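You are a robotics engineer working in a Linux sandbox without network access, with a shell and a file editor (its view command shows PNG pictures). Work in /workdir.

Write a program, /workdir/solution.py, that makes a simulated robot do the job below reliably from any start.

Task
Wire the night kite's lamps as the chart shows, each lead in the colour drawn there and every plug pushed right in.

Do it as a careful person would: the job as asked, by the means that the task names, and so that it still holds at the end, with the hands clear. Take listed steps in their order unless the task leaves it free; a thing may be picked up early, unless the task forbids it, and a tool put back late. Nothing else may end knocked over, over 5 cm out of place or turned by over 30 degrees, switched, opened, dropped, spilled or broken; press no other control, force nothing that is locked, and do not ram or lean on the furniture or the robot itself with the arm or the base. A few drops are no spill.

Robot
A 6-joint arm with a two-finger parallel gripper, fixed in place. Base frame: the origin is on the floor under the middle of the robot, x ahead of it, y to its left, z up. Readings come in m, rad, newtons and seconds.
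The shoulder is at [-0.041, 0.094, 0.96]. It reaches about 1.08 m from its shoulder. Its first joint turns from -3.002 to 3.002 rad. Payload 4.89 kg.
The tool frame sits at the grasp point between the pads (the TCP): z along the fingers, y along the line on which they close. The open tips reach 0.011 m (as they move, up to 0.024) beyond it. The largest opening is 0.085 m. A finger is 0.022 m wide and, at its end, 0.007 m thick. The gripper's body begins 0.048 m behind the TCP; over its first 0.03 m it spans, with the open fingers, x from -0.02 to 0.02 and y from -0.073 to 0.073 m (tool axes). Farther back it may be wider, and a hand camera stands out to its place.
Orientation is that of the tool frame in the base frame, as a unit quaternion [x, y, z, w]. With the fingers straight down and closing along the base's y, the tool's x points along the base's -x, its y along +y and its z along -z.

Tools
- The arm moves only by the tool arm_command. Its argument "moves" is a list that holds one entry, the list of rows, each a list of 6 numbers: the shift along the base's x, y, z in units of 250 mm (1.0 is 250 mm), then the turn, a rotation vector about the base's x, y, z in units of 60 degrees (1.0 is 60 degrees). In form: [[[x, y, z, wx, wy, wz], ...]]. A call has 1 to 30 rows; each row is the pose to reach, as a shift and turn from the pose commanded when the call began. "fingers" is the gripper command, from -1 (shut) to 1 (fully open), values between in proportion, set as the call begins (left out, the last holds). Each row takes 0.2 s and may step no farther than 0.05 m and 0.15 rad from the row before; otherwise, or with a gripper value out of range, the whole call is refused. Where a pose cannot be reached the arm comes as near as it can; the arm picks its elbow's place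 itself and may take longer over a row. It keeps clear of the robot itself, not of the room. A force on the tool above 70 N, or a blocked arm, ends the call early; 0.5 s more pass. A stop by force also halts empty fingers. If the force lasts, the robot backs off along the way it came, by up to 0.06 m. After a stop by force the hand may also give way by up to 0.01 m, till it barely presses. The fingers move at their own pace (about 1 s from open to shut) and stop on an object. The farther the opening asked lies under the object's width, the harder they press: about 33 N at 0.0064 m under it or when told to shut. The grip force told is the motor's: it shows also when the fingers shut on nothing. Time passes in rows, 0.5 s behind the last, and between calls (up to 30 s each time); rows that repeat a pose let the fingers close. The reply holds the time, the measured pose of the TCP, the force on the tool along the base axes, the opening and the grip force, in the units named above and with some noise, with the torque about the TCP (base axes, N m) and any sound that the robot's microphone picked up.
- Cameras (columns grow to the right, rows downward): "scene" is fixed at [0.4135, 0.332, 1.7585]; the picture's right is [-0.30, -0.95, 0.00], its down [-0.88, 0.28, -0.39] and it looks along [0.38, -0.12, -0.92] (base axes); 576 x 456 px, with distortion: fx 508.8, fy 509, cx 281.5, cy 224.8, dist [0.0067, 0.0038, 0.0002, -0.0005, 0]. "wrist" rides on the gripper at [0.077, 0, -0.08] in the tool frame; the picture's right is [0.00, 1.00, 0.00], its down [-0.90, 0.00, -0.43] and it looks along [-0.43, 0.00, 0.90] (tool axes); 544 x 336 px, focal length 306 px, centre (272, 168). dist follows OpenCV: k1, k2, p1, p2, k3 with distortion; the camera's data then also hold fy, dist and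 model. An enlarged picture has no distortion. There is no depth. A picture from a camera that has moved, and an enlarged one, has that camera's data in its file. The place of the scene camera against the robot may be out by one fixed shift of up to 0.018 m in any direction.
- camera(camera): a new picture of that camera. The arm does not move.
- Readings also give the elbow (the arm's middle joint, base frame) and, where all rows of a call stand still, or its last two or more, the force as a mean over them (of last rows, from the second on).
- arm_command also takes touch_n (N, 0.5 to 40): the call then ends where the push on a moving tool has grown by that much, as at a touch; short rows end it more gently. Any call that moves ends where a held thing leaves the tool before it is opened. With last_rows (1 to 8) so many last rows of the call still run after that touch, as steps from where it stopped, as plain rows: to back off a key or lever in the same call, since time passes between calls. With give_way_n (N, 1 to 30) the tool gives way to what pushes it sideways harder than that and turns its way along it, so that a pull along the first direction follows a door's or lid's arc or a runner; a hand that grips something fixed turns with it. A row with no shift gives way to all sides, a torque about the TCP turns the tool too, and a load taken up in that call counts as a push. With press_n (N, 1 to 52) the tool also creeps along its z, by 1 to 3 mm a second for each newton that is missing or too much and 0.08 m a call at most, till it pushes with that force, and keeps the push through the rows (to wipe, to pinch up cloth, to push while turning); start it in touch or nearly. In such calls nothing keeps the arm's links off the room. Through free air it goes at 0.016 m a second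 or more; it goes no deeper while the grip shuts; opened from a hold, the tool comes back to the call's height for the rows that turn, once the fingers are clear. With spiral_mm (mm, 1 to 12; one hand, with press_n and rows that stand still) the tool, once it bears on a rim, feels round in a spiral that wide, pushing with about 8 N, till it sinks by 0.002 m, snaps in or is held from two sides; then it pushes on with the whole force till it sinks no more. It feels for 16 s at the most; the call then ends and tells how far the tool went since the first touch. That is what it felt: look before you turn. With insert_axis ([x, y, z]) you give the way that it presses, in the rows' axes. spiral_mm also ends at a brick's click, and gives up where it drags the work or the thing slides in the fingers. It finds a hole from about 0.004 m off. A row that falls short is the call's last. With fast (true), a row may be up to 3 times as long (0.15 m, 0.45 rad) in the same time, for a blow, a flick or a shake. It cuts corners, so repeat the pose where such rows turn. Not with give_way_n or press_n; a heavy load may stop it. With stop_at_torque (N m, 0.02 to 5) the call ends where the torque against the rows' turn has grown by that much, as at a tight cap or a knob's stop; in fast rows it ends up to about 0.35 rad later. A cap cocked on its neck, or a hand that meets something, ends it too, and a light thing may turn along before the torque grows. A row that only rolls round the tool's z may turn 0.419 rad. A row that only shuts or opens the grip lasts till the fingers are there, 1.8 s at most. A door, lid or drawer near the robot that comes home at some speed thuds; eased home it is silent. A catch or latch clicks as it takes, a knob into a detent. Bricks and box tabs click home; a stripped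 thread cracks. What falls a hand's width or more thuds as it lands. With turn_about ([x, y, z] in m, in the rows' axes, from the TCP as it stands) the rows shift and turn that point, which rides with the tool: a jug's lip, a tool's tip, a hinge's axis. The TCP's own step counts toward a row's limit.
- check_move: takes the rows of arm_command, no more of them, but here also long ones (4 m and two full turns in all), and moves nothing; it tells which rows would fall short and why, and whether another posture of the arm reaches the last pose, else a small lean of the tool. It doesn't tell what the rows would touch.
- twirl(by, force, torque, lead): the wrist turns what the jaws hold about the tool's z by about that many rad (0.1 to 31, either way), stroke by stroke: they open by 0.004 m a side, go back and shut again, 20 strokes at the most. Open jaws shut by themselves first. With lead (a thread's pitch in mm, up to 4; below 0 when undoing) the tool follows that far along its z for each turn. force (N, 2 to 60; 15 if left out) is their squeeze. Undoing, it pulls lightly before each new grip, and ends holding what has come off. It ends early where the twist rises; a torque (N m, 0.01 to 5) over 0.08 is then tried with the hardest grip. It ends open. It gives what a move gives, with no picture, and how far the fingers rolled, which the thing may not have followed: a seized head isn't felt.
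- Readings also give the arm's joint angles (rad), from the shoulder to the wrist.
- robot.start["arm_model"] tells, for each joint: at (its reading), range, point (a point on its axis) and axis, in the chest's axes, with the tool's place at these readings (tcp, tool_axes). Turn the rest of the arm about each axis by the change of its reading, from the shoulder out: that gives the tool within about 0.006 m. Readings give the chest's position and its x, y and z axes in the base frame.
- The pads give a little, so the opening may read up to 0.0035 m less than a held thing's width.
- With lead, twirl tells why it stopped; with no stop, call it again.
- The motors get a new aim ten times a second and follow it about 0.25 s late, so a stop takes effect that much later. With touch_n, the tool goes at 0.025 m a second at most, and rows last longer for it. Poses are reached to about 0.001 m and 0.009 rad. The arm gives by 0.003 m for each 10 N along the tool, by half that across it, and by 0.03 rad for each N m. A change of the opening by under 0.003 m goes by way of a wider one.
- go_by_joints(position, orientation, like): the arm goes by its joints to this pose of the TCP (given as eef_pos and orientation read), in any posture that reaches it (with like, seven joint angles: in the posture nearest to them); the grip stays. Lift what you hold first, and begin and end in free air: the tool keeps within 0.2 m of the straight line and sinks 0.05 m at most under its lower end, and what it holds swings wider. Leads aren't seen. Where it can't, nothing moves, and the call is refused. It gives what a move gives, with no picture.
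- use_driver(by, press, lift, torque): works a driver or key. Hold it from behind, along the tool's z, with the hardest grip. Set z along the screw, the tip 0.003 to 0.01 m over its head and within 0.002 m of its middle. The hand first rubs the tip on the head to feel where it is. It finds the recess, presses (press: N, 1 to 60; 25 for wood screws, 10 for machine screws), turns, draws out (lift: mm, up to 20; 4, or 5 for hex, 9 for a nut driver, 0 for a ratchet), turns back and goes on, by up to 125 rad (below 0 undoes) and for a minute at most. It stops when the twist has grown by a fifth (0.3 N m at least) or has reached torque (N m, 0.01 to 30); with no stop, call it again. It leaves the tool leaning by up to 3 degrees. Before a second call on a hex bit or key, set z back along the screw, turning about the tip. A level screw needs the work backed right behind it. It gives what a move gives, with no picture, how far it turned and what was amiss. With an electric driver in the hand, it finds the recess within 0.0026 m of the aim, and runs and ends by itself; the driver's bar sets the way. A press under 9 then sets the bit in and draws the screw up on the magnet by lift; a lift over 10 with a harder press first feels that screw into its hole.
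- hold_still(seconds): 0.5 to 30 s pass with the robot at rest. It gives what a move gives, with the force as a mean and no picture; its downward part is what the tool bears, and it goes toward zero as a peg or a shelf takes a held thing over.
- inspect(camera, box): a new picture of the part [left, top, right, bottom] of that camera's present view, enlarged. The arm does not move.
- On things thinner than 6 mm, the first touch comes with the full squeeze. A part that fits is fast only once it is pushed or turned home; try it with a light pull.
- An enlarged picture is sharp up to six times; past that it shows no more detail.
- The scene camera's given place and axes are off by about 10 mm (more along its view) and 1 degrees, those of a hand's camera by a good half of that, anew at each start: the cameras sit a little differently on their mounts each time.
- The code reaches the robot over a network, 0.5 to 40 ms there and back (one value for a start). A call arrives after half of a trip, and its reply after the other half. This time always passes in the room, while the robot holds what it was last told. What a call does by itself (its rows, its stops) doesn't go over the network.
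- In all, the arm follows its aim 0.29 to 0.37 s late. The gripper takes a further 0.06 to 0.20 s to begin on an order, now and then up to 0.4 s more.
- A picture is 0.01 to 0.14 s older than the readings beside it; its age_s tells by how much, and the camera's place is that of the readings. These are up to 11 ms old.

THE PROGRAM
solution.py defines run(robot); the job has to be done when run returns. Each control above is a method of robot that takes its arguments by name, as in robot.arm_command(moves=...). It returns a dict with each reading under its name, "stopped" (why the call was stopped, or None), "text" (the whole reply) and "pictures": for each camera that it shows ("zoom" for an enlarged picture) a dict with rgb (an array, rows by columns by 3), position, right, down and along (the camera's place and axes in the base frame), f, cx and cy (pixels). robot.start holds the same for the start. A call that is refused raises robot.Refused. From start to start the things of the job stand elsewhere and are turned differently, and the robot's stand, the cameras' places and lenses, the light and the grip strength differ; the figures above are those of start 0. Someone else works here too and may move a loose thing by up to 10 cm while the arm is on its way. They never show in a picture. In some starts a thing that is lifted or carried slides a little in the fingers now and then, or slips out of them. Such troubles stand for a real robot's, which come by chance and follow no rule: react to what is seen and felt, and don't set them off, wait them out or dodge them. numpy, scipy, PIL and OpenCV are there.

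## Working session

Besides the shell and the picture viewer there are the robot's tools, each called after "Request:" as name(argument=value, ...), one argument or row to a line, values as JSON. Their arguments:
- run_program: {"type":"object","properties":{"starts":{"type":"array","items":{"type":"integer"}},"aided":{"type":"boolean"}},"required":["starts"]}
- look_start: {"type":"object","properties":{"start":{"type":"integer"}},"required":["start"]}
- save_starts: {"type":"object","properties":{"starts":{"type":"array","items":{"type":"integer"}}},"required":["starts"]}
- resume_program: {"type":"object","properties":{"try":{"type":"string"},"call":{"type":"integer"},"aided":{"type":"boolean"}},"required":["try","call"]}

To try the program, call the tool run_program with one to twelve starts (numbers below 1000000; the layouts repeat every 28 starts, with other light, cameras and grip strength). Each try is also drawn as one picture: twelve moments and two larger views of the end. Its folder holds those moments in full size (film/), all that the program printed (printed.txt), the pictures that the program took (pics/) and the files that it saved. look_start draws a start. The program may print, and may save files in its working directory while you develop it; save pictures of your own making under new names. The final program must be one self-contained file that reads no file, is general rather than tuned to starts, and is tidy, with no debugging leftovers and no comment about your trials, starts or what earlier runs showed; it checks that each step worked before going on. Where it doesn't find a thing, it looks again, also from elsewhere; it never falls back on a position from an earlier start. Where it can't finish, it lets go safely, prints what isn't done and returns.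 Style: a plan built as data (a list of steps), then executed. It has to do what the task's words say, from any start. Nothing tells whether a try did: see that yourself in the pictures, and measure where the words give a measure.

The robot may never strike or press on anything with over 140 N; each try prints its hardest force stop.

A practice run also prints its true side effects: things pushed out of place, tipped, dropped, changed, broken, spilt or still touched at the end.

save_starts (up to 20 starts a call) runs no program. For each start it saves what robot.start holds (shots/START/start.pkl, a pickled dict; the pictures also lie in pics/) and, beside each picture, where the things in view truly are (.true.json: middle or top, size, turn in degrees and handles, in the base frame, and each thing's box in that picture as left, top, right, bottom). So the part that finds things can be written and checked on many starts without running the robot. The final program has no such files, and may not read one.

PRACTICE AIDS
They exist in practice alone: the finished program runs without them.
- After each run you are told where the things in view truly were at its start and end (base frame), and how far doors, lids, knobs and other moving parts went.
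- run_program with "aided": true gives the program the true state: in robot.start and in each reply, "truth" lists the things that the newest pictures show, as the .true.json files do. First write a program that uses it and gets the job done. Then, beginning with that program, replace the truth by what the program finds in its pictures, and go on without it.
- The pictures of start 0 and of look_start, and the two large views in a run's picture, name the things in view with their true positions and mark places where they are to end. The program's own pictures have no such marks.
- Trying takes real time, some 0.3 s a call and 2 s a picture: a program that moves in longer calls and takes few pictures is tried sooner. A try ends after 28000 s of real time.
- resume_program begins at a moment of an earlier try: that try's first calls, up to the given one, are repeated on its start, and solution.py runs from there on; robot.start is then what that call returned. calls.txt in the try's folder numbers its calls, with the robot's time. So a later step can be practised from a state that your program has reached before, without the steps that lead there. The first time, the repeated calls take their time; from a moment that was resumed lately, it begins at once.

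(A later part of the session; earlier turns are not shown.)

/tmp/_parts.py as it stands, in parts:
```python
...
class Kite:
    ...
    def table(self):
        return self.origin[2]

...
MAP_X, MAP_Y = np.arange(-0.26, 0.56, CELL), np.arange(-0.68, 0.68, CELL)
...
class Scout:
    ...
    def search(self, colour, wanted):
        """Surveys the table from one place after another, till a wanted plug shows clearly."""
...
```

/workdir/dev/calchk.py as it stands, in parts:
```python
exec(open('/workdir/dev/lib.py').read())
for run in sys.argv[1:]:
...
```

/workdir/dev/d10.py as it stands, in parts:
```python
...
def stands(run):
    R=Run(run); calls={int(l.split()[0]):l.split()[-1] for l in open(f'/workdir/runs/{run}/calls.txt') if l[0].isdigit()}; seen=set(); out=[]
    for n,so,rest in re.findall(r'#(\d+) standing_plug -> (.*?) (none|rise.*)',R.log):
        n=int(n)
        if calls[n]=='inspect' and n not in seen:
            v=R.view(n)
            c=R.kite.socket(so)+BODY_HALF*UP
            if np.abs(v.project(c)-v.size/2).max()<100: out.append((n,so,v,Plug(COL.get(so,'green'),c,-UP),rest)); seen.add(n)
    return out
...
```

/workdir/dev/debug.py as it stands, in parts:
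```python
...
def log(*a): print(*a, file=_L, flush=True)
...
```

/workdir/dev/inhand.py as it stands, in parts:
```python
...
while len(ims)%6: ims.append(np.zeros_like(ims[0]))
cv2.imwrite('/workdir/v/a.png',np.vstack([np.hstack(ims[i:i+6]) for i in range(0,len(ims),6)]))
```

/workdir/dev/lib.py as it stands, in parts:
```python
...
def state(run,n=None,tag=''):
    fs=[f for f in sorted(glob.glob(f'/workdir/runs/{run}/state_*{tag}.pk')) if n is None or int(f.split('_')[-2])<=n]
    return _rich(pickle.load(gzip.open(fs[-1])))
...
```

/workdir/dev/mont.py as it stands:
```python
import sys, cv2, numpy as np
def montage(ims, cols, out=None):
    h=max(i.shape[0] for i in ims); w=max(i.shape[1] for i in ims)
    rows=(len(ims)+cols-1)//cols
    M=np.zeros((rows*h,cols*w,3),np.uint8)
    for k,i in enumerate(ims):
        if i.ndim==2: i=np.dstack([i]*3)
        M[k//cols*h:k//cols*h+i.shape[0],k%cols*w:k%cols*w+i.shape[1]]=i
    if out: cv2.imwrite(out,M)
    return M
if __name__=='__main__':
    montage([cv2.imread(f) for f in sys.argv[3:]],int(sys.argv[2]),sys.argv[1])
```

Request:
run_program(
  starts=[112,113,114,115,116,117,118,119,120,121,122,123],
)

```text
start 112: the program ran to its end; ended at 1096 s after 390 calls; force stops 0; side effects: none; picture: runs/029_start112/film.png
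truly, at the start (base frame, m): red lead middle [0.894, 0.061, 0.742]; red plug middle [0.875, 0.13, 0.746], turned 138.0 degrees; red plug middle [0.917, 0.129, 0.746], turned 75.0 degrees; yellow lead middle [0.754, 0.607, 0.742]; yellow plug middle [0.769, 0.544, 0.746], turned 19.0 degrees; yellow plug middle [0.81, 0.551, 0.746], turned -178.0 degrees; white lead middle [0.739, -0.027, 0.742]; white plug middle [0.686, 0.032, 0.746], turned -169.0 degrees; white plug middle [0.724, 0.05, 0.746], turned 67.0 degrees; white lead middle [0.858, 0.628, 0.742]; white plug middle [0.883, 0.553, 0.746], turned 73.0 degrees; white plug middle [0.918, 0.576, 0.746], turned -162.0 degrees; green lead middle [0.819, 0.006, 0.742]; green plug middle [0.81, 0.072, 0.746], turned 150.0 degrees; green plug middle [0.851, 0.064, 0.746], turned 14.0 degrees; green lead middle [0.745, 0.717, 0.742]
truly, at the end (base frame, m): red lead middle [0.75, 0.359, 0.835]; red plug middle [0.781, 0.378, 0.775], turned 9.0 degrees; red plug middle [0.701, 0.33, 0.775], turned -35.0 degrees; yellow lead middle [0.816, 0.34, 0.796]; yellow plug middle [0.869, 0.341, 0.775], turned -103.0 degrees; yellow plug middle [0.781, 0.282, 0.775], turned -51.0 degrees; white lead middle [0.762, 0.395, 0.784]; white plug middle [0.724, 0.404, 0.775], turned -27.0 degrees; white plug middle [0.781, 0.346, 0.775], turned 69.0 degrees; white lead middle [0.745, 0.312, 0.802]; white plug middle [0.781, 0.314, 0.775], turned -49.0 degrees; white plug middle [0.724, 0.256, 0.775], turned -128.0 degrees; green lead middle [0.736, 0.478, 0.816]; green plug middle [0.724, 0.456, 0.775], turned -20.0 degrees; green plug middle [0.695, 0.502, 0.775], turned -119.0 degrees; green lead middle [0.692, 0.189,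 0.816]
Trouble with the yellow lead from C to nose IN: the yellow lead's second plug can't be grasped
Trouble with the yellow lead from C to nose IN: the yellow lead's second plug can't be grasped
All leads are wired as the chart shows.

start 113: the program ran to its end; ended at 955 s after 349 calls; force stops 0; side effects: none; picture: runs/029_start113/film.png
truly, at the start (base frame, m): red lead middle [0.612, 0.109, 0.742]; red plug middle [0.59, 0.177, 0.746], turned 141.0 degrees; red plug middle [0.632, 0.178, 0.746], turned 77.0 degrees; yellow lead middle [0.473, 0.793, 0.742]; yellow plug middle [0.485, 0.717, 0.746], turned 40.0 degrees; yellow plug middle [0.523, 0.735, 0.746], turned -174.0 degrees; white lead middle [0.493, -0.056, 0.742]; white plug middle [0.481, 0.022, 0.746], turned 157.0 degrees; white plug middle [0.523, 0.017, 0.746], turned 33.0 degrees; white lead middle [0.719, 0.746, 0.742]; white plug middle [0.732, 0.668, 0.746], turned 65.0 degrees; white plug middle [0.77, 0.686, 0.746], turned -170.0 degrees; green lead middle [0.567, -0.023, 0.742]; green plug middle [0.561, 0.044, 0.746], turned 147.0 degrees; green plug middle [0.601, 0.034, 0.746], turned 11.0 degrees; green lead middle [0.594, 0.738, 0.742]
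truly, at the end (base frame, m): red lead middle [0.548, 0.421, 0.792]; red plug middle [0.581, 0.428, 0.776], turned 44.0 degrees; red plug middle [0.501, 0.38, 0.775], turned -44.0 degrees; yellow lead middle [0.638, 0.342, 0.794]; yellow plug middle [0.669, 0.391, 0.775], turned 84.0 degrees; yellow plug middle [0.581, 0.332, 0.775], turned -47.0 degrees; white lead middle [0.557, 0.446, 0.788]; white plug middle [0.524, 0.454, 0.775], turned -35.0 degrees; white plug middle [0.581, 0.396, 0.775], turned 67.0 degrees; white lead middle [0.546, 0.37, 0.827]; white plug middle [0.524, 0.306, 0.775], turned -111.0 degrees; white plug middle [0.581, 0.364, 0.775], turned -110.0 degrees; green lead middle [0.534, 0.526, 0.824]; green plug middle [0.524, 0.506, 0.775], turned -20.0 degrees; green plug middle [0.495, 0.552, 0.775], turned -91.0 degrees; green lead middle [0.536, 0.232, 0.817]
All leads are wired as the chart shows.

start 114: the program ran to its end; ended at 1081 s after 534 calls; force stops 0; side effects: night yellow lead a on the floor; night yellow lead b on the floor; picture: runs/029_start114/film.png
truly, at the start (base frame, m): red lead middle [0.788, 0.024, 0.742]; red plug middle [0.746, 0.082, 0.746], turned 158.0 degrees; red plug middle [0.786, 0.096, 0.746], turned 109.0 degrees; yellow lead middle [0.63, 0.607, 0.742]; yellow plug middle [0.582, 0.552, 0.746], turned -22.0 degrees; yellow plug middle [0.617, 0.53, 0.746], turned 138.0 degrees; white lead middle [0.537, -0.056, 0.742]; white plug middle [0.522, 0.021, 0.746], turned 161.0 degrees; white plug middle [0.563, 0.018, 0.746], turned 37.0 degrees; white lead middle [0.788, 0.645, 0.742]; white plug middle [0.781, 0.567, 0.746], turned 50.0 degrees; white plug middle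 [0.822, 0.574, 0.746], turned 175.0 degrees; green lead middle [0.664, -0.079, 0.742]; green plug middle [0.658, -0.013, 0.746], turned 147.0 degrees; green plug middle [0.699, -0.022, 0.746], turned 11.0 degrees; green lead middle [0.714, 0.682, 0.742]
truly, at the end (base frame, m): red lead middle [0.599, 0.336, 0.803]; red plug middle [0.551, 0.33, 0.775], turned -111.0 degrees; red plug middle [0.631, 0.378, 0.775], turned 29.0 degrees; yellow lead middle [0.445, 0.49, 0.007]; yellow plug middle [0.349, 0.46, 0.007], turned 147.0 degrees; white lead middle [0.634, 0.395, 0.805]; white plug middle [0.631, 0.346, 0.775], turned 68.0 degrees; white plug middle [0.574, 0.404, 0.775], turned -97.0 degrees; white lead middle [0.604, 0.319, 0.811]; white plug middle [0.631, 0.314, 0.775], turned -101.0 degrees; white plug middle [0.574, 0.256, 0.775], turned -100.0 degrees; green lead middle [0.585, 0.477, 0.814]; green plug middle [0.574, 0.456, 0.775], turned -26.0 degrees; green plug middle [0.545, 0.502, 0.775], turned -130.0 degrees; green lead middle [0.566, 0.181, 0.789]; green plug middle [0.545, 0.158, 0.775], turned -147.0 degrees
Trouble with the yellow lead from C to nose IN: no loose yellow plug was found
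Trouble with the yellow lead from C to nose IN: no loose yellow plug was found
Trouble with the yellow lead from C to nose IN: no cable lies so that it can be grasped
Trouble with the yellow lead from C to nose IN: no loose yellow plug was found
Trouble with the yellow lead from C to nose IN: no loose yellow plug was found
Trouble with the yellow lead from C to nose IN: no cable lies so that it can be grasped
Trouble with the yellow lead from C to nose IN: no loose yellow plug was found
Trouble with the yellow lead from C to nose IN: no loose yellow plug was found
Trouble with the yellow lead from C to nose IN: no cable lies so that it can be grasped
Trouble with the yellow lead from C to nose IN: no loose yellow plug was found
Trouble with the yellow lead from C to nose IN: no loose yellow plug was found
Trouble with the yellow lead from C to nose IN: no cable lies so that it can be grasped
Not done: the yellow lead from C to nose IN

start 115: the program ran to its end; ended at 998 s after 369 calls; force stops 0; side effects: none; picture: runs/029_start115/film.png
truly, at the start (base frame, m): red lead middle [0.761, 0.08, 0.742]; red plug middle [0.718, 0.138, 0.746], turned 160.0 degrees; red plug middle [0.757, 0.152, 0.746], turned 110.0 degrees; yellow lead middle [0.732, 0.615, 0.742]; yellow plug middle [0.675, 0.563, 0.746], turned -17.0 degrees; yellow plug middle [0.711, 0.541, 0.746], turned 129.0 degrees; white lead middle [0.546, -0.072, 0.742]; white plug middle [0.554, 0.006, 0.746], turned 144.0 degrees; white plug middle [0.593, -0.009, 0.746], turned 20.0 degrees; white lead middle [0.794, 0.687, 0.742]; white plug middle [0.787, 0.608, 0.746], turned 50.0 degrees; white plug middle [0.829, 0.616, 0.746], turned 175.0 degrees; green lead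 middle [0.706, -0.017, 0.742]; green plug middle [0.662, 0.033, 0.746], turned -177.0 degrees; green plug middle [0.701, 0.05, 0.746], turned 47.0 degrees; green lead middle [0.689, 0.744, 0.742]
truly, at the end (base frame, m): red lead middle [0.648, 0.37, 0.829]; red plug middle [0.681, 0.378, 0.775], turned 19.0 degrees; red plug middle [0.601, 0.33, 0.775], turned -42.0 degrees; yellow lead middle [0.731, 0.295, 0.79]; yellow plug middle [0.769, 0.341, 0.775], turned 98.0 degrees; yellow plug middle [0.681, 0.282, 0.775], turned 1.0 degrees; white lead middle [0.683, 0.395, 0.805]; white plug middle [0.681, 0.346, 0.775], turned 69.0 degrees; white plug middle [0.624, 0.404, 0.775], turned -98.0 degrees; white lead middle [0.645, 0.319, 0.819]; white plug middle [0.624, 0.256, 0.775], turned 177.0 degrees; white plug middle [0.681, 0.314, 0.775], turned -104.0 degrees; green lead middle [0.608, 0.476, 0.834]; green plug middle [0.595, 0.502, 0.775], turned 62.0 degrees; green plug middle [0.624, 0.456, 0.775], turned -21.0 degrees; green lead middle [0.608, 0.183, 0.791]
All leads are wired as the chart shows.

start 116: the program ran to its end; ended at 840 s after 319 calls; force stops 0; side effects: none; picture: runs/029_start116/film.png
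truly, at the start (base frame, m): red lead middle [0.85, -0.195, 0.742]; red plug middle [0.8, -0.143, 0.746], turned -161.0 degrees; red plug middle [0.838, -0.125, 0.746], turned 54.0 degrees; yellow lead middle [0.64, 0.591, 0.742]; yellow plug middle [0.618, 0.518, 0.746], turned 14.0 degrees; yellow plug middle [0.66, 0.518, 0.746], turned 160.0 degrees; white lead middle [0.641, -0.092, 0.742]; white plug middle [0.604, -0.021, 0.746], turned 180.0 degrees; white plug middle [0.646, -0.014, 0.746], turned 161.0 degrees; white lead middle [0.823, 0.506, 0.742]; white plug middle [0.833, 0.428, 0.746], turned 75.0 degrees; white plug middle [0.872, 0.444, 0.746], turned -174.0 degrees; green lead middle [0.774, -0.116, 0.742]; green plug middle [0.756, -0.054, 0.746], turned 172.0 degrees; green plug middle [0.798, -0.051, 0.746], turned 18.0 degrees; green lead middle [0.854, 0.579, 0.742]
truly, at the end (base frame, m): red lead middle [0.691, 0.277, 0.797]; red plug middle [0.731, 0.278, 0.775], turned 50.0 degrees; red plug middle [0.651, 0.23, 0.775], turned -35.0 degrees; yellow lead middle [0.787, 0.194, 0.791]; yellow plug middle [0.819, 0.241, 0.775], turned 89.0 degrees; yellow plug middle [0.731, 0.182, 0.775], turned -43.0 degrees; white lead middle [0.689, 0.285, 0.793]; white plug middle [0.674, 0.305, 0.776], turned -37.0 degrees; white plug middle [0.731, 0.246, 0.775], turned 69.0 degrees; white lead middle [0.704, 0.221, 0.817]; white plug middle [0.731, 0.214, 0.775], turned -103.0 degrees; white plug middle [0.674, 0.156, 0.775], turned -82.0 degrees; green lead middle [0.675, 0.367, 0.83]; green plug middle [0.674, 0.356, 0.775], turned -21.0 degrees; green plug middle [0.645, 0.402, 0.775], turned -82.0 degrees; green lead middle [0.683, 0.085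, 0.826]
All leads are wired as the chart shows.

start 117: the program ran to its end; ended at 866 s after 324 calls; force stops 0; side effects: none; picture: runs/029_start117/film.png
truly, at the start (base frame, m): red lead middle [0.746, -0.224, 0.742]; red plug middle [0.721, -0.156, 0.746], turned 171.0 degrees; red plug middle [0.763, -0.154, 0.746], turned 80.0 degrees; yellow lead middle [0.598, 0.487, 0.742]; yellow plug middle [0.575, 0.414, 0.746], turned 13.0 degrees; yellow plug middle [0.617, 0.413, 0.746], turned 159.0 degrees; white lead middle [0.579, -0.17, 0.742]; white plug middle [0.525, -0.112, 0.746], turned -168.0 degrees; white plug middle [0.563, -0.092, 0.746], turned 68.0 degrees; white lead middle [0.873, 0.525, 0.742]; white plug middle [0.829, 0.459, 0.746], turned 21.0 degrees; white plug middle [0.868, 0.446, 0.746], turned 146.0 degrees; green lead middle [0.703, -0.118, 0.742]; green plug middle [0.699, -0.052, 0.746], turned 155.0 degrees; green plug middle [0.74, -0.061, 0.746], turned 5.0 degrees; green lead middle [0.729, 0.497, 0.742]
truly, at the end (base frame, m): red lead middle [0.599, 0.216, 0.832]; red plug middle [0.631, 0.228, 0.775], turned 19.0 degrees; red plug middle [0.551, 0.18, 0.775], turned -39.0 degrees; yellow lead middle [0.656, 0.183, 0.819]; yellow plug middle [0.631, 0.132, 0.775], turned -115.0 degrees; yellow plug middle [0.719, 0.191, 0.775], turned 91.0 degrees; white lead middle [0.609, 0.244, 0.784]; white plug middle [0.574, 0.254, 0.775], turned -34.0 degrees; white plug middle [0.631, 0.196, 0.775], turned 69.0 degrees; white lead middle [0.595, 0.169, 0.819]; white plug middle [0.574, 0.106, 0.775], turned 163.0 degrees; white plug middle [0.631, 0.164, 0.775], turned -106.0 degrees;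 green lead middle [0.586, 0.327, 0.82]; green plug middle [0.574, 0.306, 0.775], turned -12.0 degrees; green plug middle [0.545, 0.352, 0.775], turned -86.0 degrees; green lead middle [0.585, 0.03, 0.817]
All leads are wired as the chart shows.

start 118: the program ran to its end; ended at 1044 s after 396 calls; force stops 0; side effects: none; picture: runs/029_start118/film.png
truly, at the start (base frame, m): red lead middle [0.948, -0.071, 0.742]; red plug middle [0.908, -0.012, 0.746], turned 157.0 degrees; red plug middle [0.948, 0.001, 0.746], turned 107.0 degrees; yellow lead middle [0.575, 0.606, 0.742]; yellow plug middle [0.595, 0.532, 0.746], turned 46.0 degrees; yellow plug middle [0.631, 0.554, 0.746], turned -168.0 degrees; white lead middle [0.73, -0.019, 0.742]; white plug middle [0.683, 0.044, 0.746], turned -173.0 degrees; white plug middle [0.722, 0.059, 0.746], turned 61.0 degrees; white lead middle [0.798, 0.675, 0.742]; white plug middle [0.795, 0.596, 0.746], turned 50.0 degrees; white plug middle [0.836, 0.606, 0.746], turned 179.0 degrees; green lead middle [0.784, 0.015, 0.742]; green plug middle [0.785, 0.081, 0.746], turned 140.0 degrees; green plug middle [0.825, 0.067, 0.746], turned 5.0 degrees; green lead middle [0.762, 0.555, 0.742]
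truly, at the end (base frame, m): red lead middle [0.641, 0.327, 0.795]; red plug middle [0.681, 0.328, 0.775], turned 52.0 degrees; red plug middle [0.601, 0.28, 0.775], turned -27.0 degrees; yellow lead middle [0.702, 0.261, 0.807]; yellow plug middle [0.681, 0.232, 0.775], turned -117.0 degrees; yellow plug middle [0.769, 0.291, 0.775], turned 90.0 degrees; white lead middle [0.64, 0.338, 0.792]; white plug middle [0.624, 0.355, 0.776], turned -45.0 degrees; white plug middle [0.681, 0.296, 0.775], turned 70.0 degrees; white lead middle [0.655, 0.27, 0.814]; white plug middle [0.681, 0.264, 0.775], turned -88.0 degrees; white plug middle [0.624, 0.206, 0.775], turned -93.0 degrees; green lead middle [0.636, 0.428, 0.817]; green plug middle [0.624, 0.406, 0.775], turned -22.0 degrees; green plug middle [0.595, 0.452, 0.775], turned -115.0 degrees; green lead middle [0.634, 0.136, 0.826]
Trouble with the red lead from POWER to BATTERY: the grasp missed: the fingers shut to 6.2 mm
All leads are wired as the chart shows.

start 119: the program ran to its end; ended at 961 s after 361 calls; force stops 0; side effects: none; picture: runs/029_start119/film.png
truly, at the start (base frame, m): red lead middle [0.739, -0.058, 0.742]; red plug middle [0.711, 0.009, 0.746], turned 146.0 degrees; red plug middle [0.752, 0.013, 0.746], turned 82.0 degrees; yellow lead middle [0.651, 0.614, 0.744]; yellow plug middle [0.596, 0.561, 0.746], turned -30.0 degrees; yellow plug middle [0.632, 0.541, 0.746], turned -31.0 degrees; white lead middle [0.684, -0.175, 0.742]; white plug middle [0.634, -0.114, 0.746], turned -172.0 degrees; white plug middle [0.673, -0.097, 0.746], turned 64.0 degrees; white lead middle [0.706, 0.51, 0.742]; white plug middle [0.706, 0.431, 0.746], turned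 78.0 degrees; white plug middle [0.747, 0.442, 0.746], turned 174.0 degrees; green lead middle [0.824, -0.161, 0.742]; green plug middle [0.771, -0.121, 0.746], turned -165.0 degrees; green plug middle [0.805, -0.097, 0.746], turned 60.0 degrees; green lead middle [0.699, 0.637, 0.743]
truly, at the end (base frame, m): red lead middle [0.699, 0.235, 0.805]; red plug middle [0.651, 0.23, 0.775], turned -120.0 degrees; red plug middle [0.731, 0.278, 0.775], turned 30.0 degrees; yellow lead middle [0.783, 0.196, 0.79]; yellow plug middle [0.819, 0.241, 0.775], turned 102.0 degrees; yellow plug middle [0.731, 0.182, 0.775], turned -9.0 degrees; white lead middle [0.711, 0.294, 0.785]; white plug middle [0.674, 0.304, 0.775], turned -23.0 degrees; white plug middle [0.731, 0.246, 0.775], turned 68.0 degrees; white lead middle [0.704, 0.218, 0.815]; white plug middle [0.731, 0.214, 0.775], turned -100.0 degrees; white plug middle [0.674, 0.156, 0.775], turned -105.0 degrees; green lead middle [0.684, 0.375, 0.824]; green plug middle [0.674, 0.356, 0.775], turned -20.0 degrees; green plug middle [0.645, 0.402, 0.775], turned -97.0 degrees; green lead middle [0.637, 0.085, 0.822]
All leads are wired as the chart shows.

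start 120: the program ran to its end; ended at 808 s after 309 calls; force stops 0; side effects: none; picture: runs/029_start120/film.png
truly, at the start (base frame, m): red lead middle [0.591, -0.126, 0.742]; red plug middle [0.58, -0.055, 0.746], turned 132.0 degrees; red plug middle [0.621, -0.061, 0.746], turned 82.0 degrees; yellow lead middle [0.46, 0.53, 0.742]; yellow plug middle [0.441, 0.456, 0.746], turned 17.0 degrees; yellow plug middle [0.483, 0.457, 0.746], turned 163.0 degrees; white lead middle [0.52, -0.19, 0.742]; white plug middle [0.488, -0.118, 0.746], turned 174.0 degrees; white plug middle [0.529, -0.112, 0.746], turned 50.0 degrees; white lead middle [0.753, 0.528, 0.742]; white plug middle [0.735, 0.451, 0.746], turned 42.0 degrees; white plug middle [0.777, 0.453, 0.746], turned 167.0 degrees; green lead middle [0.688, -0.126, 0.742]; green plug middle [0.661, -0.065, 0.746], turned 166.0 degrees; green plug middle [0.703, -0.061, 0.746], turned 30.0 degrees; green lead middle [0.559, 0.548, 0.742]
truly, at the end (base frame, m): red lead middle [0.554, 0.192, 0.806]; red plug middle [0.501, 0.18, 0.775], turned -12.0 degrees; red plug middle [0.581, 0.228, 0.775], turned 50.0 degrees; yellow lead middle [0.606, 0.183, 0.817]; yellow plug middle [0.581, 0.132, 0.775], turned -117.0 degrees; yellow plug middle [0.669, 0.191, 0.775], turned 91.0 degrees; white lead middle [0.534, 0.224, 0.791]; white plug middle [0.524, 0.254, 0.775], turned -34.0 degrees; white plug middle [0.581, 0.195, 0.776], turned 69.0 degrees; white lead middle [0.554, 0.171, 0.814]; white plug middle [0.581, 0.164, 0.775], turned -101.0 degrees; white plug middle [0.524, 0.105, 0.775], turned -83.0 degrees; green lead middle [0.534, 0.325, 0.825]; green plug middle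 [0.524, 0.306, 0.775], turned -20.0 degrees; green plug middle [0.495, 0.352, 0.775], turned -96.0 degrees; green lead middle [0.533, 0.036, 0.825]
All leads are wired as the chart shows.

start 121: the program ran to its end; ended at 972 s after 352 calls; force stops 0; side effects: none; picture: runs/029_start121/film.png
truly, at the start (base frame, m): red lead middle [0.67, -0.015, 0.744]; red plug middle [0.616, 0.034, 0.746], turned 33.0 degrees; red plug middle [0.655, 0.055, 0.747], turned 12.0 degrees; yellow lead middle [0.527, 0.686, 0.742]; yellow plug middle [0.505, 0.612, 0.746], turned 15.0 degrees; yellow plug middle [0.547, 0.612, 0.746], turned 161.0 degrees; white lead middle [0.518, -0.072, 0.742]; white plug middle [0.505, 0.006, 0.746], turned 159.0 degrees; white plug middle [0.547, 0.001, 0.746], turned 35.0 degrees; white lead middle [0.83, 0.616, 0.742]; white plug middle [0.769, 0.566, 0.746], turned 4.0 degrees; white plug middle [0.803, 0.542, 0.746], turned 129.0 degrees; green lead middle [0.693, 0.011, 0.742]; green plug middle [0.706, 0.077, 0.746], turned 119.0 degrees; green plug middle [0.742, 0.056, 0.746], turned -1.0 degrees; green lead middle [0.7, 0.654, 0.742]
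truly, at the end (base frame, m): red lead middle [0.598, 0.285, 0.803]; red plug middle [0.551, 0.28, 0.775], turned -129.0 degrees; red plug middle [0.631, 0.328, 0.775], turned 59.0 degrees; yellow lead middle [0.679, 0.268, 0.791]; yellow plug middle [0.719, 0.291, 0.775], turned -96.0 degrees; yellow plug middle [0.631, 0.232, 0.775], turned -81.0 degrees; white lead middle [0.611, 0.344, 0.784]; white plug middle [0.574, 0.354, 0.775], turned -34.0 degrees; white plug middle [0.631, 0.296, 0.775], turned 67.0 degrees; white lead middle [0.602, 0.268, 0.815]; white plug middle [0.631, 0.264, 0.775], turned -92.0 degrees; white plug middle [0.574, 0.206, 0.775], turned -119.0 degrees; green lead middle [0.584, 0.424, 0.824]; green plug middle [0.574, 0.406, 0.775], turned -21.0 degrees; green plug middle [0.545, 0.452, 0.775], turned -94.0 degrees; green lead middle [0.548, 0.146, 0.815]
All leads are wired as the chart shows.

start 122: the program ran to its end; ended at 784 s after 295 calls; force stops 0; side effects: none; picture: runs/029_start122/film.png
truly, at the start (base frame, m): red lead middle [0.833, -0.02, 0.742]; red plug middle [0.792, 0.039, 0.746], turned 158.0 degrees; red plug middle [0.832, 0.052, 0.746], turned 108.0 degrees; yellow lead middle [0.635, 0.556, 0.742]; yellow plug middle [0.601, 0.488, 0.746], turned 4.0 degrees; yellow plug middle [0.642, 0.48, 0.746], turned 150.0 degrees; white lead middle [0.581, -0.199, 0.742]; white plug middle [0.602, -0.123, 0.746], turned 133.0 degrees; white plug middle [0.638, -0.145, 0.746], turned 9.0 degrees; white lead middle [0.748, 0.501, 0.742]; white plug middle [0.702, 0.436, 0.746], turned 17.0 degrees; white plug middle [0.741, 0.422, 0.746], turned 145.0 degrees; green lead middle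 [0.626, -0.049, 0.742]; green plug middle [0.631, 0.018, 0.746], turned 138.0 degrees; green plug middle [0.67, 0.002, 0.746], turned 2.0 degrees; green lead middle [0.804, 0.482, 0.742]
truly, at the end (base frame, m): red lead middle [0.646, 0.24, 0.82]; red plug middle [0.681, 0.278, 0.775], turned 0.0 degrees; red plug middle [0.601, 0.23, 0.775], turned -32.0 degrees; yellow lead middle [0.741, 0.192, 0.795]; yellow plug middle [0.769, 0.241, 0.775], turned 95.0 degrees; yellow plug middle [0.681, 0.182, 0.775], turned -50.0 degrees; white lead middle [0.682, 0.294, 0.803]; white plug middle [0.681, 0.246, 0.775], turned 68.0 degrees; white plug middle [0.624, 0.304, 0.775], turned -108.0 degrees; white lead middle [0.663, 0.213, 0.818]; white plug middle [0.681, 0.214, 0.775], turned -117.0 degrees; white plug middle [0.624, 0.156, 0.775], turned -108.0 degrees; green lead middle [0.604, 0.375, 0.833]; green plug middle [0.595, 0.402, 0.775], turned 77.0 degrees; green plug middle [0.624, 0.356, 0.775], turned -21.0 degrees; green lead middle [0.633, 0.086, 0.826]
All leads are wired as the chart shows.

start 123: the program ran to its end; ended at 953 s after 392 calls; force stops 0; side effects: none; picture: runs/029_start123/film.png
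truly, at the start (base frame, m): red lead middle [0.764, -0.126, 0.742]; red plug middle [0.767, -0.054, 0.746], turned 120.0 degrees; red plug middle [0.807, -0.068, 0.746], turned 70.0 degrees; yellow lead middle [0.568, 0.624, 0.742]; yellow plug middle [0.519, 0.565, 0.746], turned -8.0 degrees; yellow plug middle [0.558, 0.549, 0.746], turned 138.0 degrees; white lead middle [0.621, -0.076, 0.742]; white plug middle [0.574, -0.016, 0.746], turned -161.0 degrees; white plug middle [0.611, 0.005, 0.746], turned 48.0 degrees; white lead middle [0.685, 0.496, 0.742]; white plug middle [0.685, 0.418, 0.746], turned 52.0 degrees; white plug middle [0.725, 0.428, 0.746], turned -180.0 degrees; green lead middle [0.695, -0.177, 0.742]; green plug middle [0.652, -0.127, 0.746], turned -165.0 degrees; green plug middle [0.69, -0.111, 0.746], turned 45.0 degrees; green lead middle [0.724, 0.622, 0.742]
truly, at the end (base frame, m): red lead middle [0.595, 0.27, 0.79]; red plug middle [0.631, 0.278, 0.775], turned 50.0 degrees; red plug middle [0.551, 0.23, 0.775], turned -28.0 degrees; yellow lead middle [0.689, 0.193, 0.793]; yellow plug middle [0.719, 0.241, 0.775], turned 83.0 degrees; yellow plug middle [0.631, 0.182, 0.775], turned -43.0 degrees; white lead middle [0.615, 0.21, 0.808]; white plug middle [0.574, 0.156, 0.775], turned 58.0 degrees; white plug middle [0.631, 0.214, 0.775], turned 71.0 degrees; white lead middle [0.601, 0.289, 0.785]; white plug middle [0.631, 0.245, 0.775], turned -106.0 degrees; white plug middle [0.574, 0.304, 0.775], turned 161.0 degrees; green lead middle [0.548, 0.373, 0.829]; green plug middle [0.545, 0.402, 0.775], turned 117.0 degrees; green plug middle [0.574, 0.356, 0.775], turned -10.0 degrees; green lead middle [0.551, 0.097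, 0.816]
All leads are wired as the chart shows.
```

```bash
cd /workdir; ls runs/029_start114 runs/029_start114/film; ls runs/029_start114/pics | head -150 | tr '\n' ' ' | sed 's/[0-9]*_[a-z]*.json//g'; sed -n 1,210p runs/029_start114/calls.txt | awk '{printf "%s:%s%s ", $1,$2,substr($4,1,1)}'
```

```text
runs/029_start114:
calls.txt
film
film.png
pics
printed.txt
solution.py

runs/029_start114/film:
00_0s.png
01_19s.png
02_77s.png
03_108s.png
04_155s.png
05_207s.png
06_319s.png
07_411s.png
08_523s.png
09_661s.png
10_928s.png
11_1081s.png
 000_scene.png  000_wrist.png  001_wrist.png  002_scene.png  004_wrist.png  007_wrist.png  010_wrist.png  012_wrist.png  015_wrist.png  017_wrist.png  020_wrist.png  021_zoom.png  023_zoom.png  024_zoom.png  025_zoom.png  026_zoom.png  029_zoom.png  031_zoom.png  034_zoom.png  050_zoom.png  053_zoom.png  055_zoom.png  058_zoom.png  061_zoom.png  073_zoom.png  075_zoom.png  077_zoom.png  078_zoom.png  079_zoom.png  080_zoom.png  083_zoom.png  085_zoom.png  088_zoom.png  103_zoom.png  105_zoom.png  108_zoom.png  119_zoom.png  121_zoom.png  123_zoom.png  124_zoom.png  125_zoom.png  126_zoom.png  129_zoom.png  131_zoom.png  133_zoom.png  145_zoom.png  146_zoom.png  147_zoom.png  148_zoom.png  150_zoom.png  152_zoom.png  154_zoom.png  167_zoom.png  170_zoom.png  172_zoom.png  184_zoom.png  186_zoom.png  188_zoom.png  190_zoom.png  191_zoom.png  192_zoom.png  193_zoom.png  195_zoom.png  197_zoom.png  201_zoom.png  212_zoom.png  213_zoom.png  214_zoom.png  215_zoom.png  217_zoom.png  218_zoom.png  219_zoom.png  220_zoom.png  222_zoom.png  223_zoom.png 1:0.1c 2:0.1c 3:3.7a 4:3.7c 5:7.1a 6:7.1c 7:12.4a 8:12.4c 9:15.5a 10:15.5c 11:18.6a 12:18.6c 13:21.7a 14:21.7c 15:26.8a 16:26.9c 17:26.9i 18:29.4a 19:29.4i 20:29.5i 21:29.5i 22:29.5i 23:34.0a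 24:34.1i 25:38.4a 26:38.4i 27:44.0a 28:44.0i 29:45.2a 30:46.9a 31:48.4a 32:61.1a 33:66.6a 34:70.5a 35:76.9a 36:80.3a 37:81.6a 38:84.2a 39:86.7a 40:86.7i 41:91.1a 42:91.2i 43:95.6a 44:95.7i 45:101.6a 46:101.7i 47:108.0a 48:108.0i 49:109.2a 50:110.9a 51:112.3a 52:124.1a 53:133.4a 54:136.8a 55:138.1a 56:140.6a 57:140.8i 58:143.8a 59:143.8i 60:146.9a 61:146.9i 62:146.9i 63:146.9i 64:146.9i 65:154.6a 66:154.6i 67:159.0a 68:159.0i 69:164.6a 70:164.6i 71:165.8a 72:167.5a 73:169.0a 74:182.9a 75:189.7a 76:195.1a 77:201.6a 78:204.9a 79:206.5a 80:209.2a 81:211.8a 82:211.8i 83:215.5a 84:215.5i 85:224.5a 86:224.6i 87:225.7a 88:227.4a 89:229.1a 90:242.0a 91:251.2a 92:254.3a 93:255.6a 94:258.3a 95:258.5i 96:261.1a 97:261.2i 98:265.6a 99:265.6i 100:265.6i 101:265.7i 102:265.7i 103:272.2a 104:272.3i 105:276.9a 106:277.0i 107:281.3a 108:281.3i 109:282.5a 110:284.2a 111:285.7a 112:300.1a 113:305.3a 114:311.2a 115:312.7a 116:315.3a 117:319.2a 118:319.2i 119:319.2i 120:319.3i 121:319.3i 122:325.5a 123:325.5i 124:330.0a 125:330.0i 126:335.5a 127:335.5i 128:336.7a 129:338.4a 130:339.9a 131:353.5a 132:359.4a 133:365.8a 134:369.1a 135:370.4a 136:373.0a 137:375.8a 138:375.9i 139:380.4a 140:380.4i 141:393.1a 142:393.1i 143:394.4a 144:396.1a 145:397.7a 146:410.6a 147:416.7a 148:426.5a 149:429.3a 150:430.8a 151:433.5a 152:433.8i 153:436.5a 154:436.5i 155:441.3a 156:441.3i 157:444.6a 158:444.6i 159:444.7i 160:444.7i 161:444.7i 162:449.9a 163:449.9i 164:454.5a 165:454.5i 166:463.4a 167:464.9a 168:464.9i 169:466.1a 170:467.8a 171:469.3a 172:482.5a 173:487.2a 174:493.1a 175:494.6a 176:497.4a 177:501.1a 178:501.1i 179:501.2i 180:501.2i 181:501.2i 182:504.4a 183:504.4i 184:504.4i 185:504.4i 186:504.5i 187:508.9a 188:508.9i 189:508.9i 190:508.9i 191:509.0i 192:511.1a 193:513.0a 194:515.8a 195:515.8i 196:515.9i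 197:515.9i 198:515.9i 199:519.0a 200:519.0i 201:519.0i 202:519.1i 203:519.1i 204:523.5a 205:523.5i 206:523.5i 207:523.5i 208:523.6i 209:525.7a 210:527.4a 
```

View /workdir/runs/029_start114/film.png

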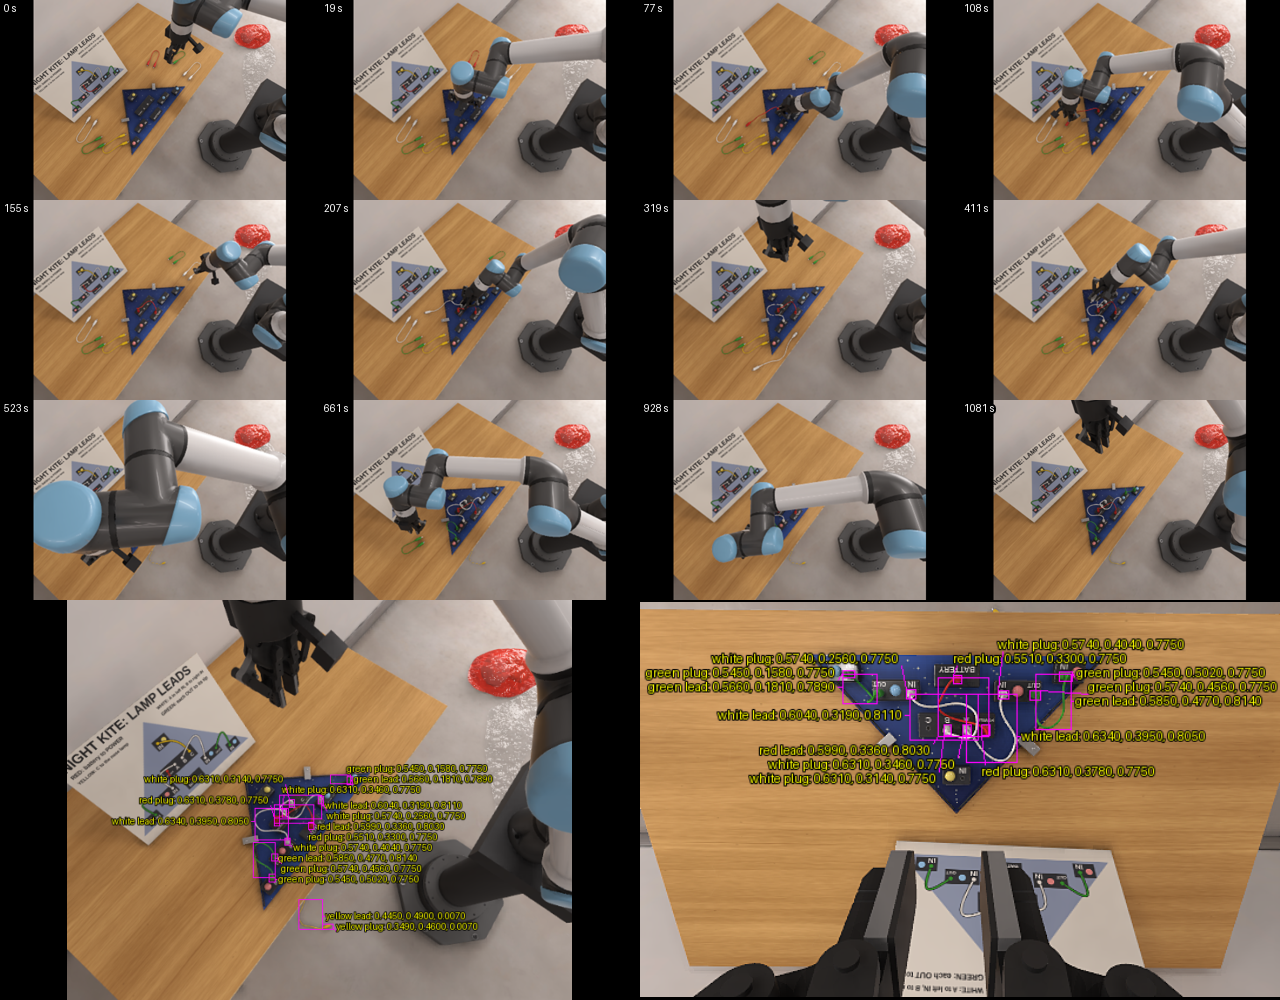

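```bash
cd /workdir; cat > dev/tiles.py <<'EOF'
import sys,glob,os,cv2,numpy as np
sys.path.insert(0,'/workdir/dev')
from mont import montage
# tiles.py RUN w<call> p<call> f<film idx> : for runs without debug wrapper
run=sys.argv[1]
ns=[int(l.split()[0]) for l in open(f'/workdir/runs/{run}/calls.txt') if l.split()[-1] in('inspect','camera')]
fs=sorted(glob.glob(f'/workdir/runs/{run}/pics/*.png'),key=lambda f:int(os.path.basename(f).split('_')[0]))[2:]
pic=lambda n:cv2.imread(fs[ns.index(n)])
ims=[]
for a in sys.argv[2:]:
    n=int(a[1:])
    if a[0]=='w': ps=[pic(k) for k in range(n-3,n+1)]; im=np.vstack([np.hstack(ps[:2]),np.hstack(ps[2:])])
    elif a[0]=='p': im=pic(n)
    else: im=cv2.imread(glob.glob(f'/workdir/runs/{run}/film/{n:02d}_*')[0])
    im=cv2.resize(im,(680,420),interpolation=cv2.INTER_AREA); cv2.putText(im,a,(4,16),0,.55,(255,0,255),2); ims.append(im)
montage(ims,2,'/workdir/v/a.png')
EOF
python dev/tiles.py 029_start114 w121 w161 p168 w181 w191 f6
```

```text
(no output)
```

View /workdir/v/a.png

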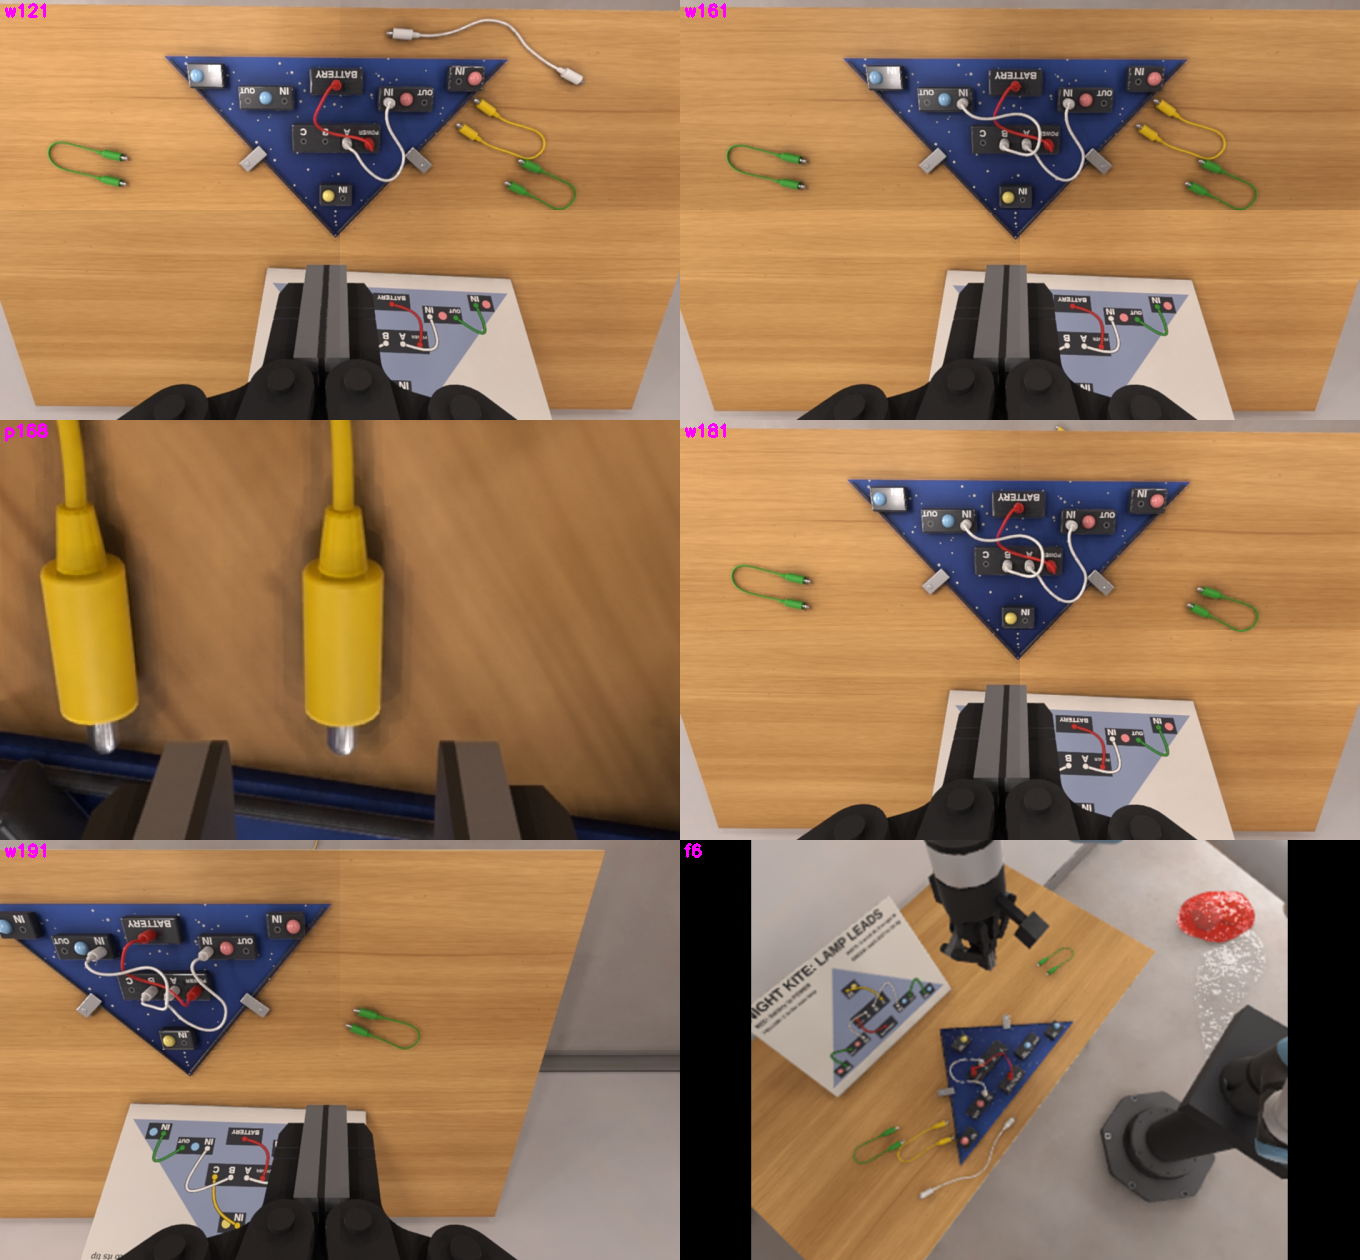

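```bash
cd /workdir; ls dev; cat dev/second.py | head -40; grep -h -A4 "put_aside" runs/02[2678]_start*/log.txt | grep -E "look_closely" | awk '{print $4,$5,$6,$7,$8}' | sort | head -100 | column -c 200
```

```text
after.py
ba0.py
ba0b.py
base0.py
build.sh
cal0.pkl
cal0b.pkl
calchk.py
collect.py
crop.py
d1.py
d10.py
d11.py
d2.py
d3.py
d4.py
d5.py
d6.py
d7.py
d8.py
d9.py
debug.py
e1.py
e2.py
e3.py
e4.py
e5.py
exp_pinch.py
exp_slip.py
exp_swing.py
grips.py
inhand.py
k0.py
kites.pkl
land.py
lib.py
mont.py
rep.sh
rises.py
seats.py
seats2.py
second.py
snaps.py
sub.py
t1.py
t2.py
tiles.py
unused.py
exec(open('/workdir/dev/lib.py').read())
from multiprocessing import Pool
def one(run):
    log=open(f'/workdir/runs/{run}/log.txt').read().split('\n'); out=[]; first=None; plug=None
    for l in log:
        m=re.search(r'#(\d+) push_home -> (.*) yaw',l)
        k=re.search(r'look_closely -> (\w+) \[(.*?)\] az(\S+) el(\S+)',l)
        if k: plug=k
        if 'unplug' in l: first=None
        if m and first is None: first=m[2]; continue
        if m:
            n=int(m[1]); sock=m[2]
            fs=[f for f in sorted(glob.glob(f'/workdir/runs/{run}/state_*')) if int(f.split('_')[-2])>n]
            world=_rich(pickle.load(gzip.open(fs[0])))['worker']['world']
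            if sock in world.plugged and (first,sock) in world.arches:
                del world.plugged[sock]; world.arches.discard((first,sock))
                az,el=np.radians([float(plug[3]),float(plug[4])])
                p=Plug(plug[1],world.kite.to_base(np.array(plug[2].split(),float)/1000),heading(az)*np.cos(el)+UP*np.sin(el)); world.trailing[first]=p
                ob=world.obstacles(p); costs=seat_costs(ob,usual_grasp(p)[1],world.seated(sock,p.colour)); t=time.time()
                g=choose_grasp(ob,p,limit=45,then=lambda pose,held:finish(ob,world,first,sock,pose,held,costs)[0])
                if g is None: out.append((sock,f'{run[-2:]} NONE az{plug[3]}'))
                else:
                    costs=seat_costs(ob,g.held,world.seated(sock,p.colour)); c,yaw,rows=finish(ob,world,first,sock,g.pose,g.held,costs)
                    a=world.seated(first,'').centre; cs=np.array([g.held.placed(r).centre for r in rows])
                    b=np.unwrap([bearing(x-a) for x in cs])
                    out.append((sock,f'{run[-2:]} c{g.cost:.0f} y{np.degrees(bearing(-g.pose[1][:,0])):.0f}>{np.degrees(yaw):.0f} t{np.degrees(b[-1]-b[0]):.0f} far{np.linalg.norm(cs-a,axis=1)[len(cs)//2:].max()*1000:.0f} lift{(cs[-7,2]-cs[-1,2])*1000:.0f} {time.time()-t:.0f}s'))
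            first=None
    return out
res=sum(Pool(4).map(one,[os.path.basename(r) for r in sorted(glob.glob(f'/workdir/runs/{sys.argv[1]}_start*'))]),[])
for s in SOCKETS:
    l=[t for n,t in res if n==s]
    if l: print(s,'|',' | '.join(l))bash: column: command not found
```

```bash
cd /workdir; python - <<'EOF'
import re,glob
out=[]
for run in sorted(glob.glob('runs/02[268]_start*')):
    L=open(run+'/log.txt').read().split('\n')
    for i,l in enumerate(L):
        if 'put_aside' in l and l.startswith('#'):
            s=[x for x in L[i:i+8] if 'survey ->' in x][:1]; c=[x for x in L[i:i+12] if 'look_closely ->' in x][:1]
            if c:
                m=re.search(r'-> (\w+) \[(\S+) (\S+) \S+\] az(\S+)',c[0]); out.append(f"{run[-2:]}{m[1][0]}({float(m[2]):.0f},{float(m[3]):.0f},{m[4]})")
print(len(out),' '.join(out))
EOF
python - <<'EOF'
exec(open('/workdir/dev/lib.py').read())
w=state('028_start86',200,'wire')['worker']['world']
t=w.table; print(MAP_X[t.any(1)][[0,-1]],MAP_Y[t.any(0)][[0,-1]])
ims=[]
for r,n in (('028_start86',200),('028_start84',200),('028_start85',200),('028_start92',200)):
    w=state(r,n,'wire')['worker']['world']; im=np.zeros(w.table.shape+(3,),np.uint8); im[w.table]=(70,120,160); im[w.fittings>0]=(120,40,20); im[w.chart>0]=(200,200,200); im[sum(w.loose.values())>0]=(0,255,255); ims.append(im[::-1,::-1].copy())
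montage(ims,2,'/workdir/v/a.png')
EOF
```

```text
55 14w(156,-449,-54) 15w(255,-339,-40) 15y(35,-212,165) 16w(340,-313,-45) 18w(68,305,-8) 18w(68,305,-8) 18g(-26,239,163) 19w(-55,-390,-161) 19g(-118,383,65) 22w(140,374,-23) 22w(140,374,-23) 23w(64,255,-4) 23w(64,255,-4) 24w(33,-269,154) 25y(-84,-269,-168) 26w(-117,-423,170) 27w(66,-217,153) 23w(36,464,101) 23g(232,-302,-6) 39g(-27,240,171) 42w(136,-460,-63) 46w(283,-375,-54) 46g(-27,239,169) 49g(-117,332,-163) 56w(309,-346,-44) 56g(205,-314,-48) 57w(150,399,72) 57g(-150,184,-63) 58w(353,-281,-33) 58y(32,-211,159) 58g(152,391,89) 59w(257,-329,-40) 59y(103,-132,53) 59g(-131,354,69) 61w(131,414,-1) 79w(144,437,50) 79g(235,-317,-48) 84w(-120,-297,80) 84g(-124,383,67) 85w(183,392,65) 85g(-163,194,-10) 85g(-151,383,109) 86w(280,-342,-43) 86y(-150,92,-97) 86g(-136,295,70) 87w(252,-344,-43) 87y(157,-88,56) 87g(-128,323,69) 89w(131,398,-2) 90w(30,492,97) 91y(-88,-264,-149) 91g(0,-239,143) 93w(-29,-304,146) 93g(32,-212,154) 95g(-28,240,176)
[-0.18   0.536] [-0.6    0.598]
```

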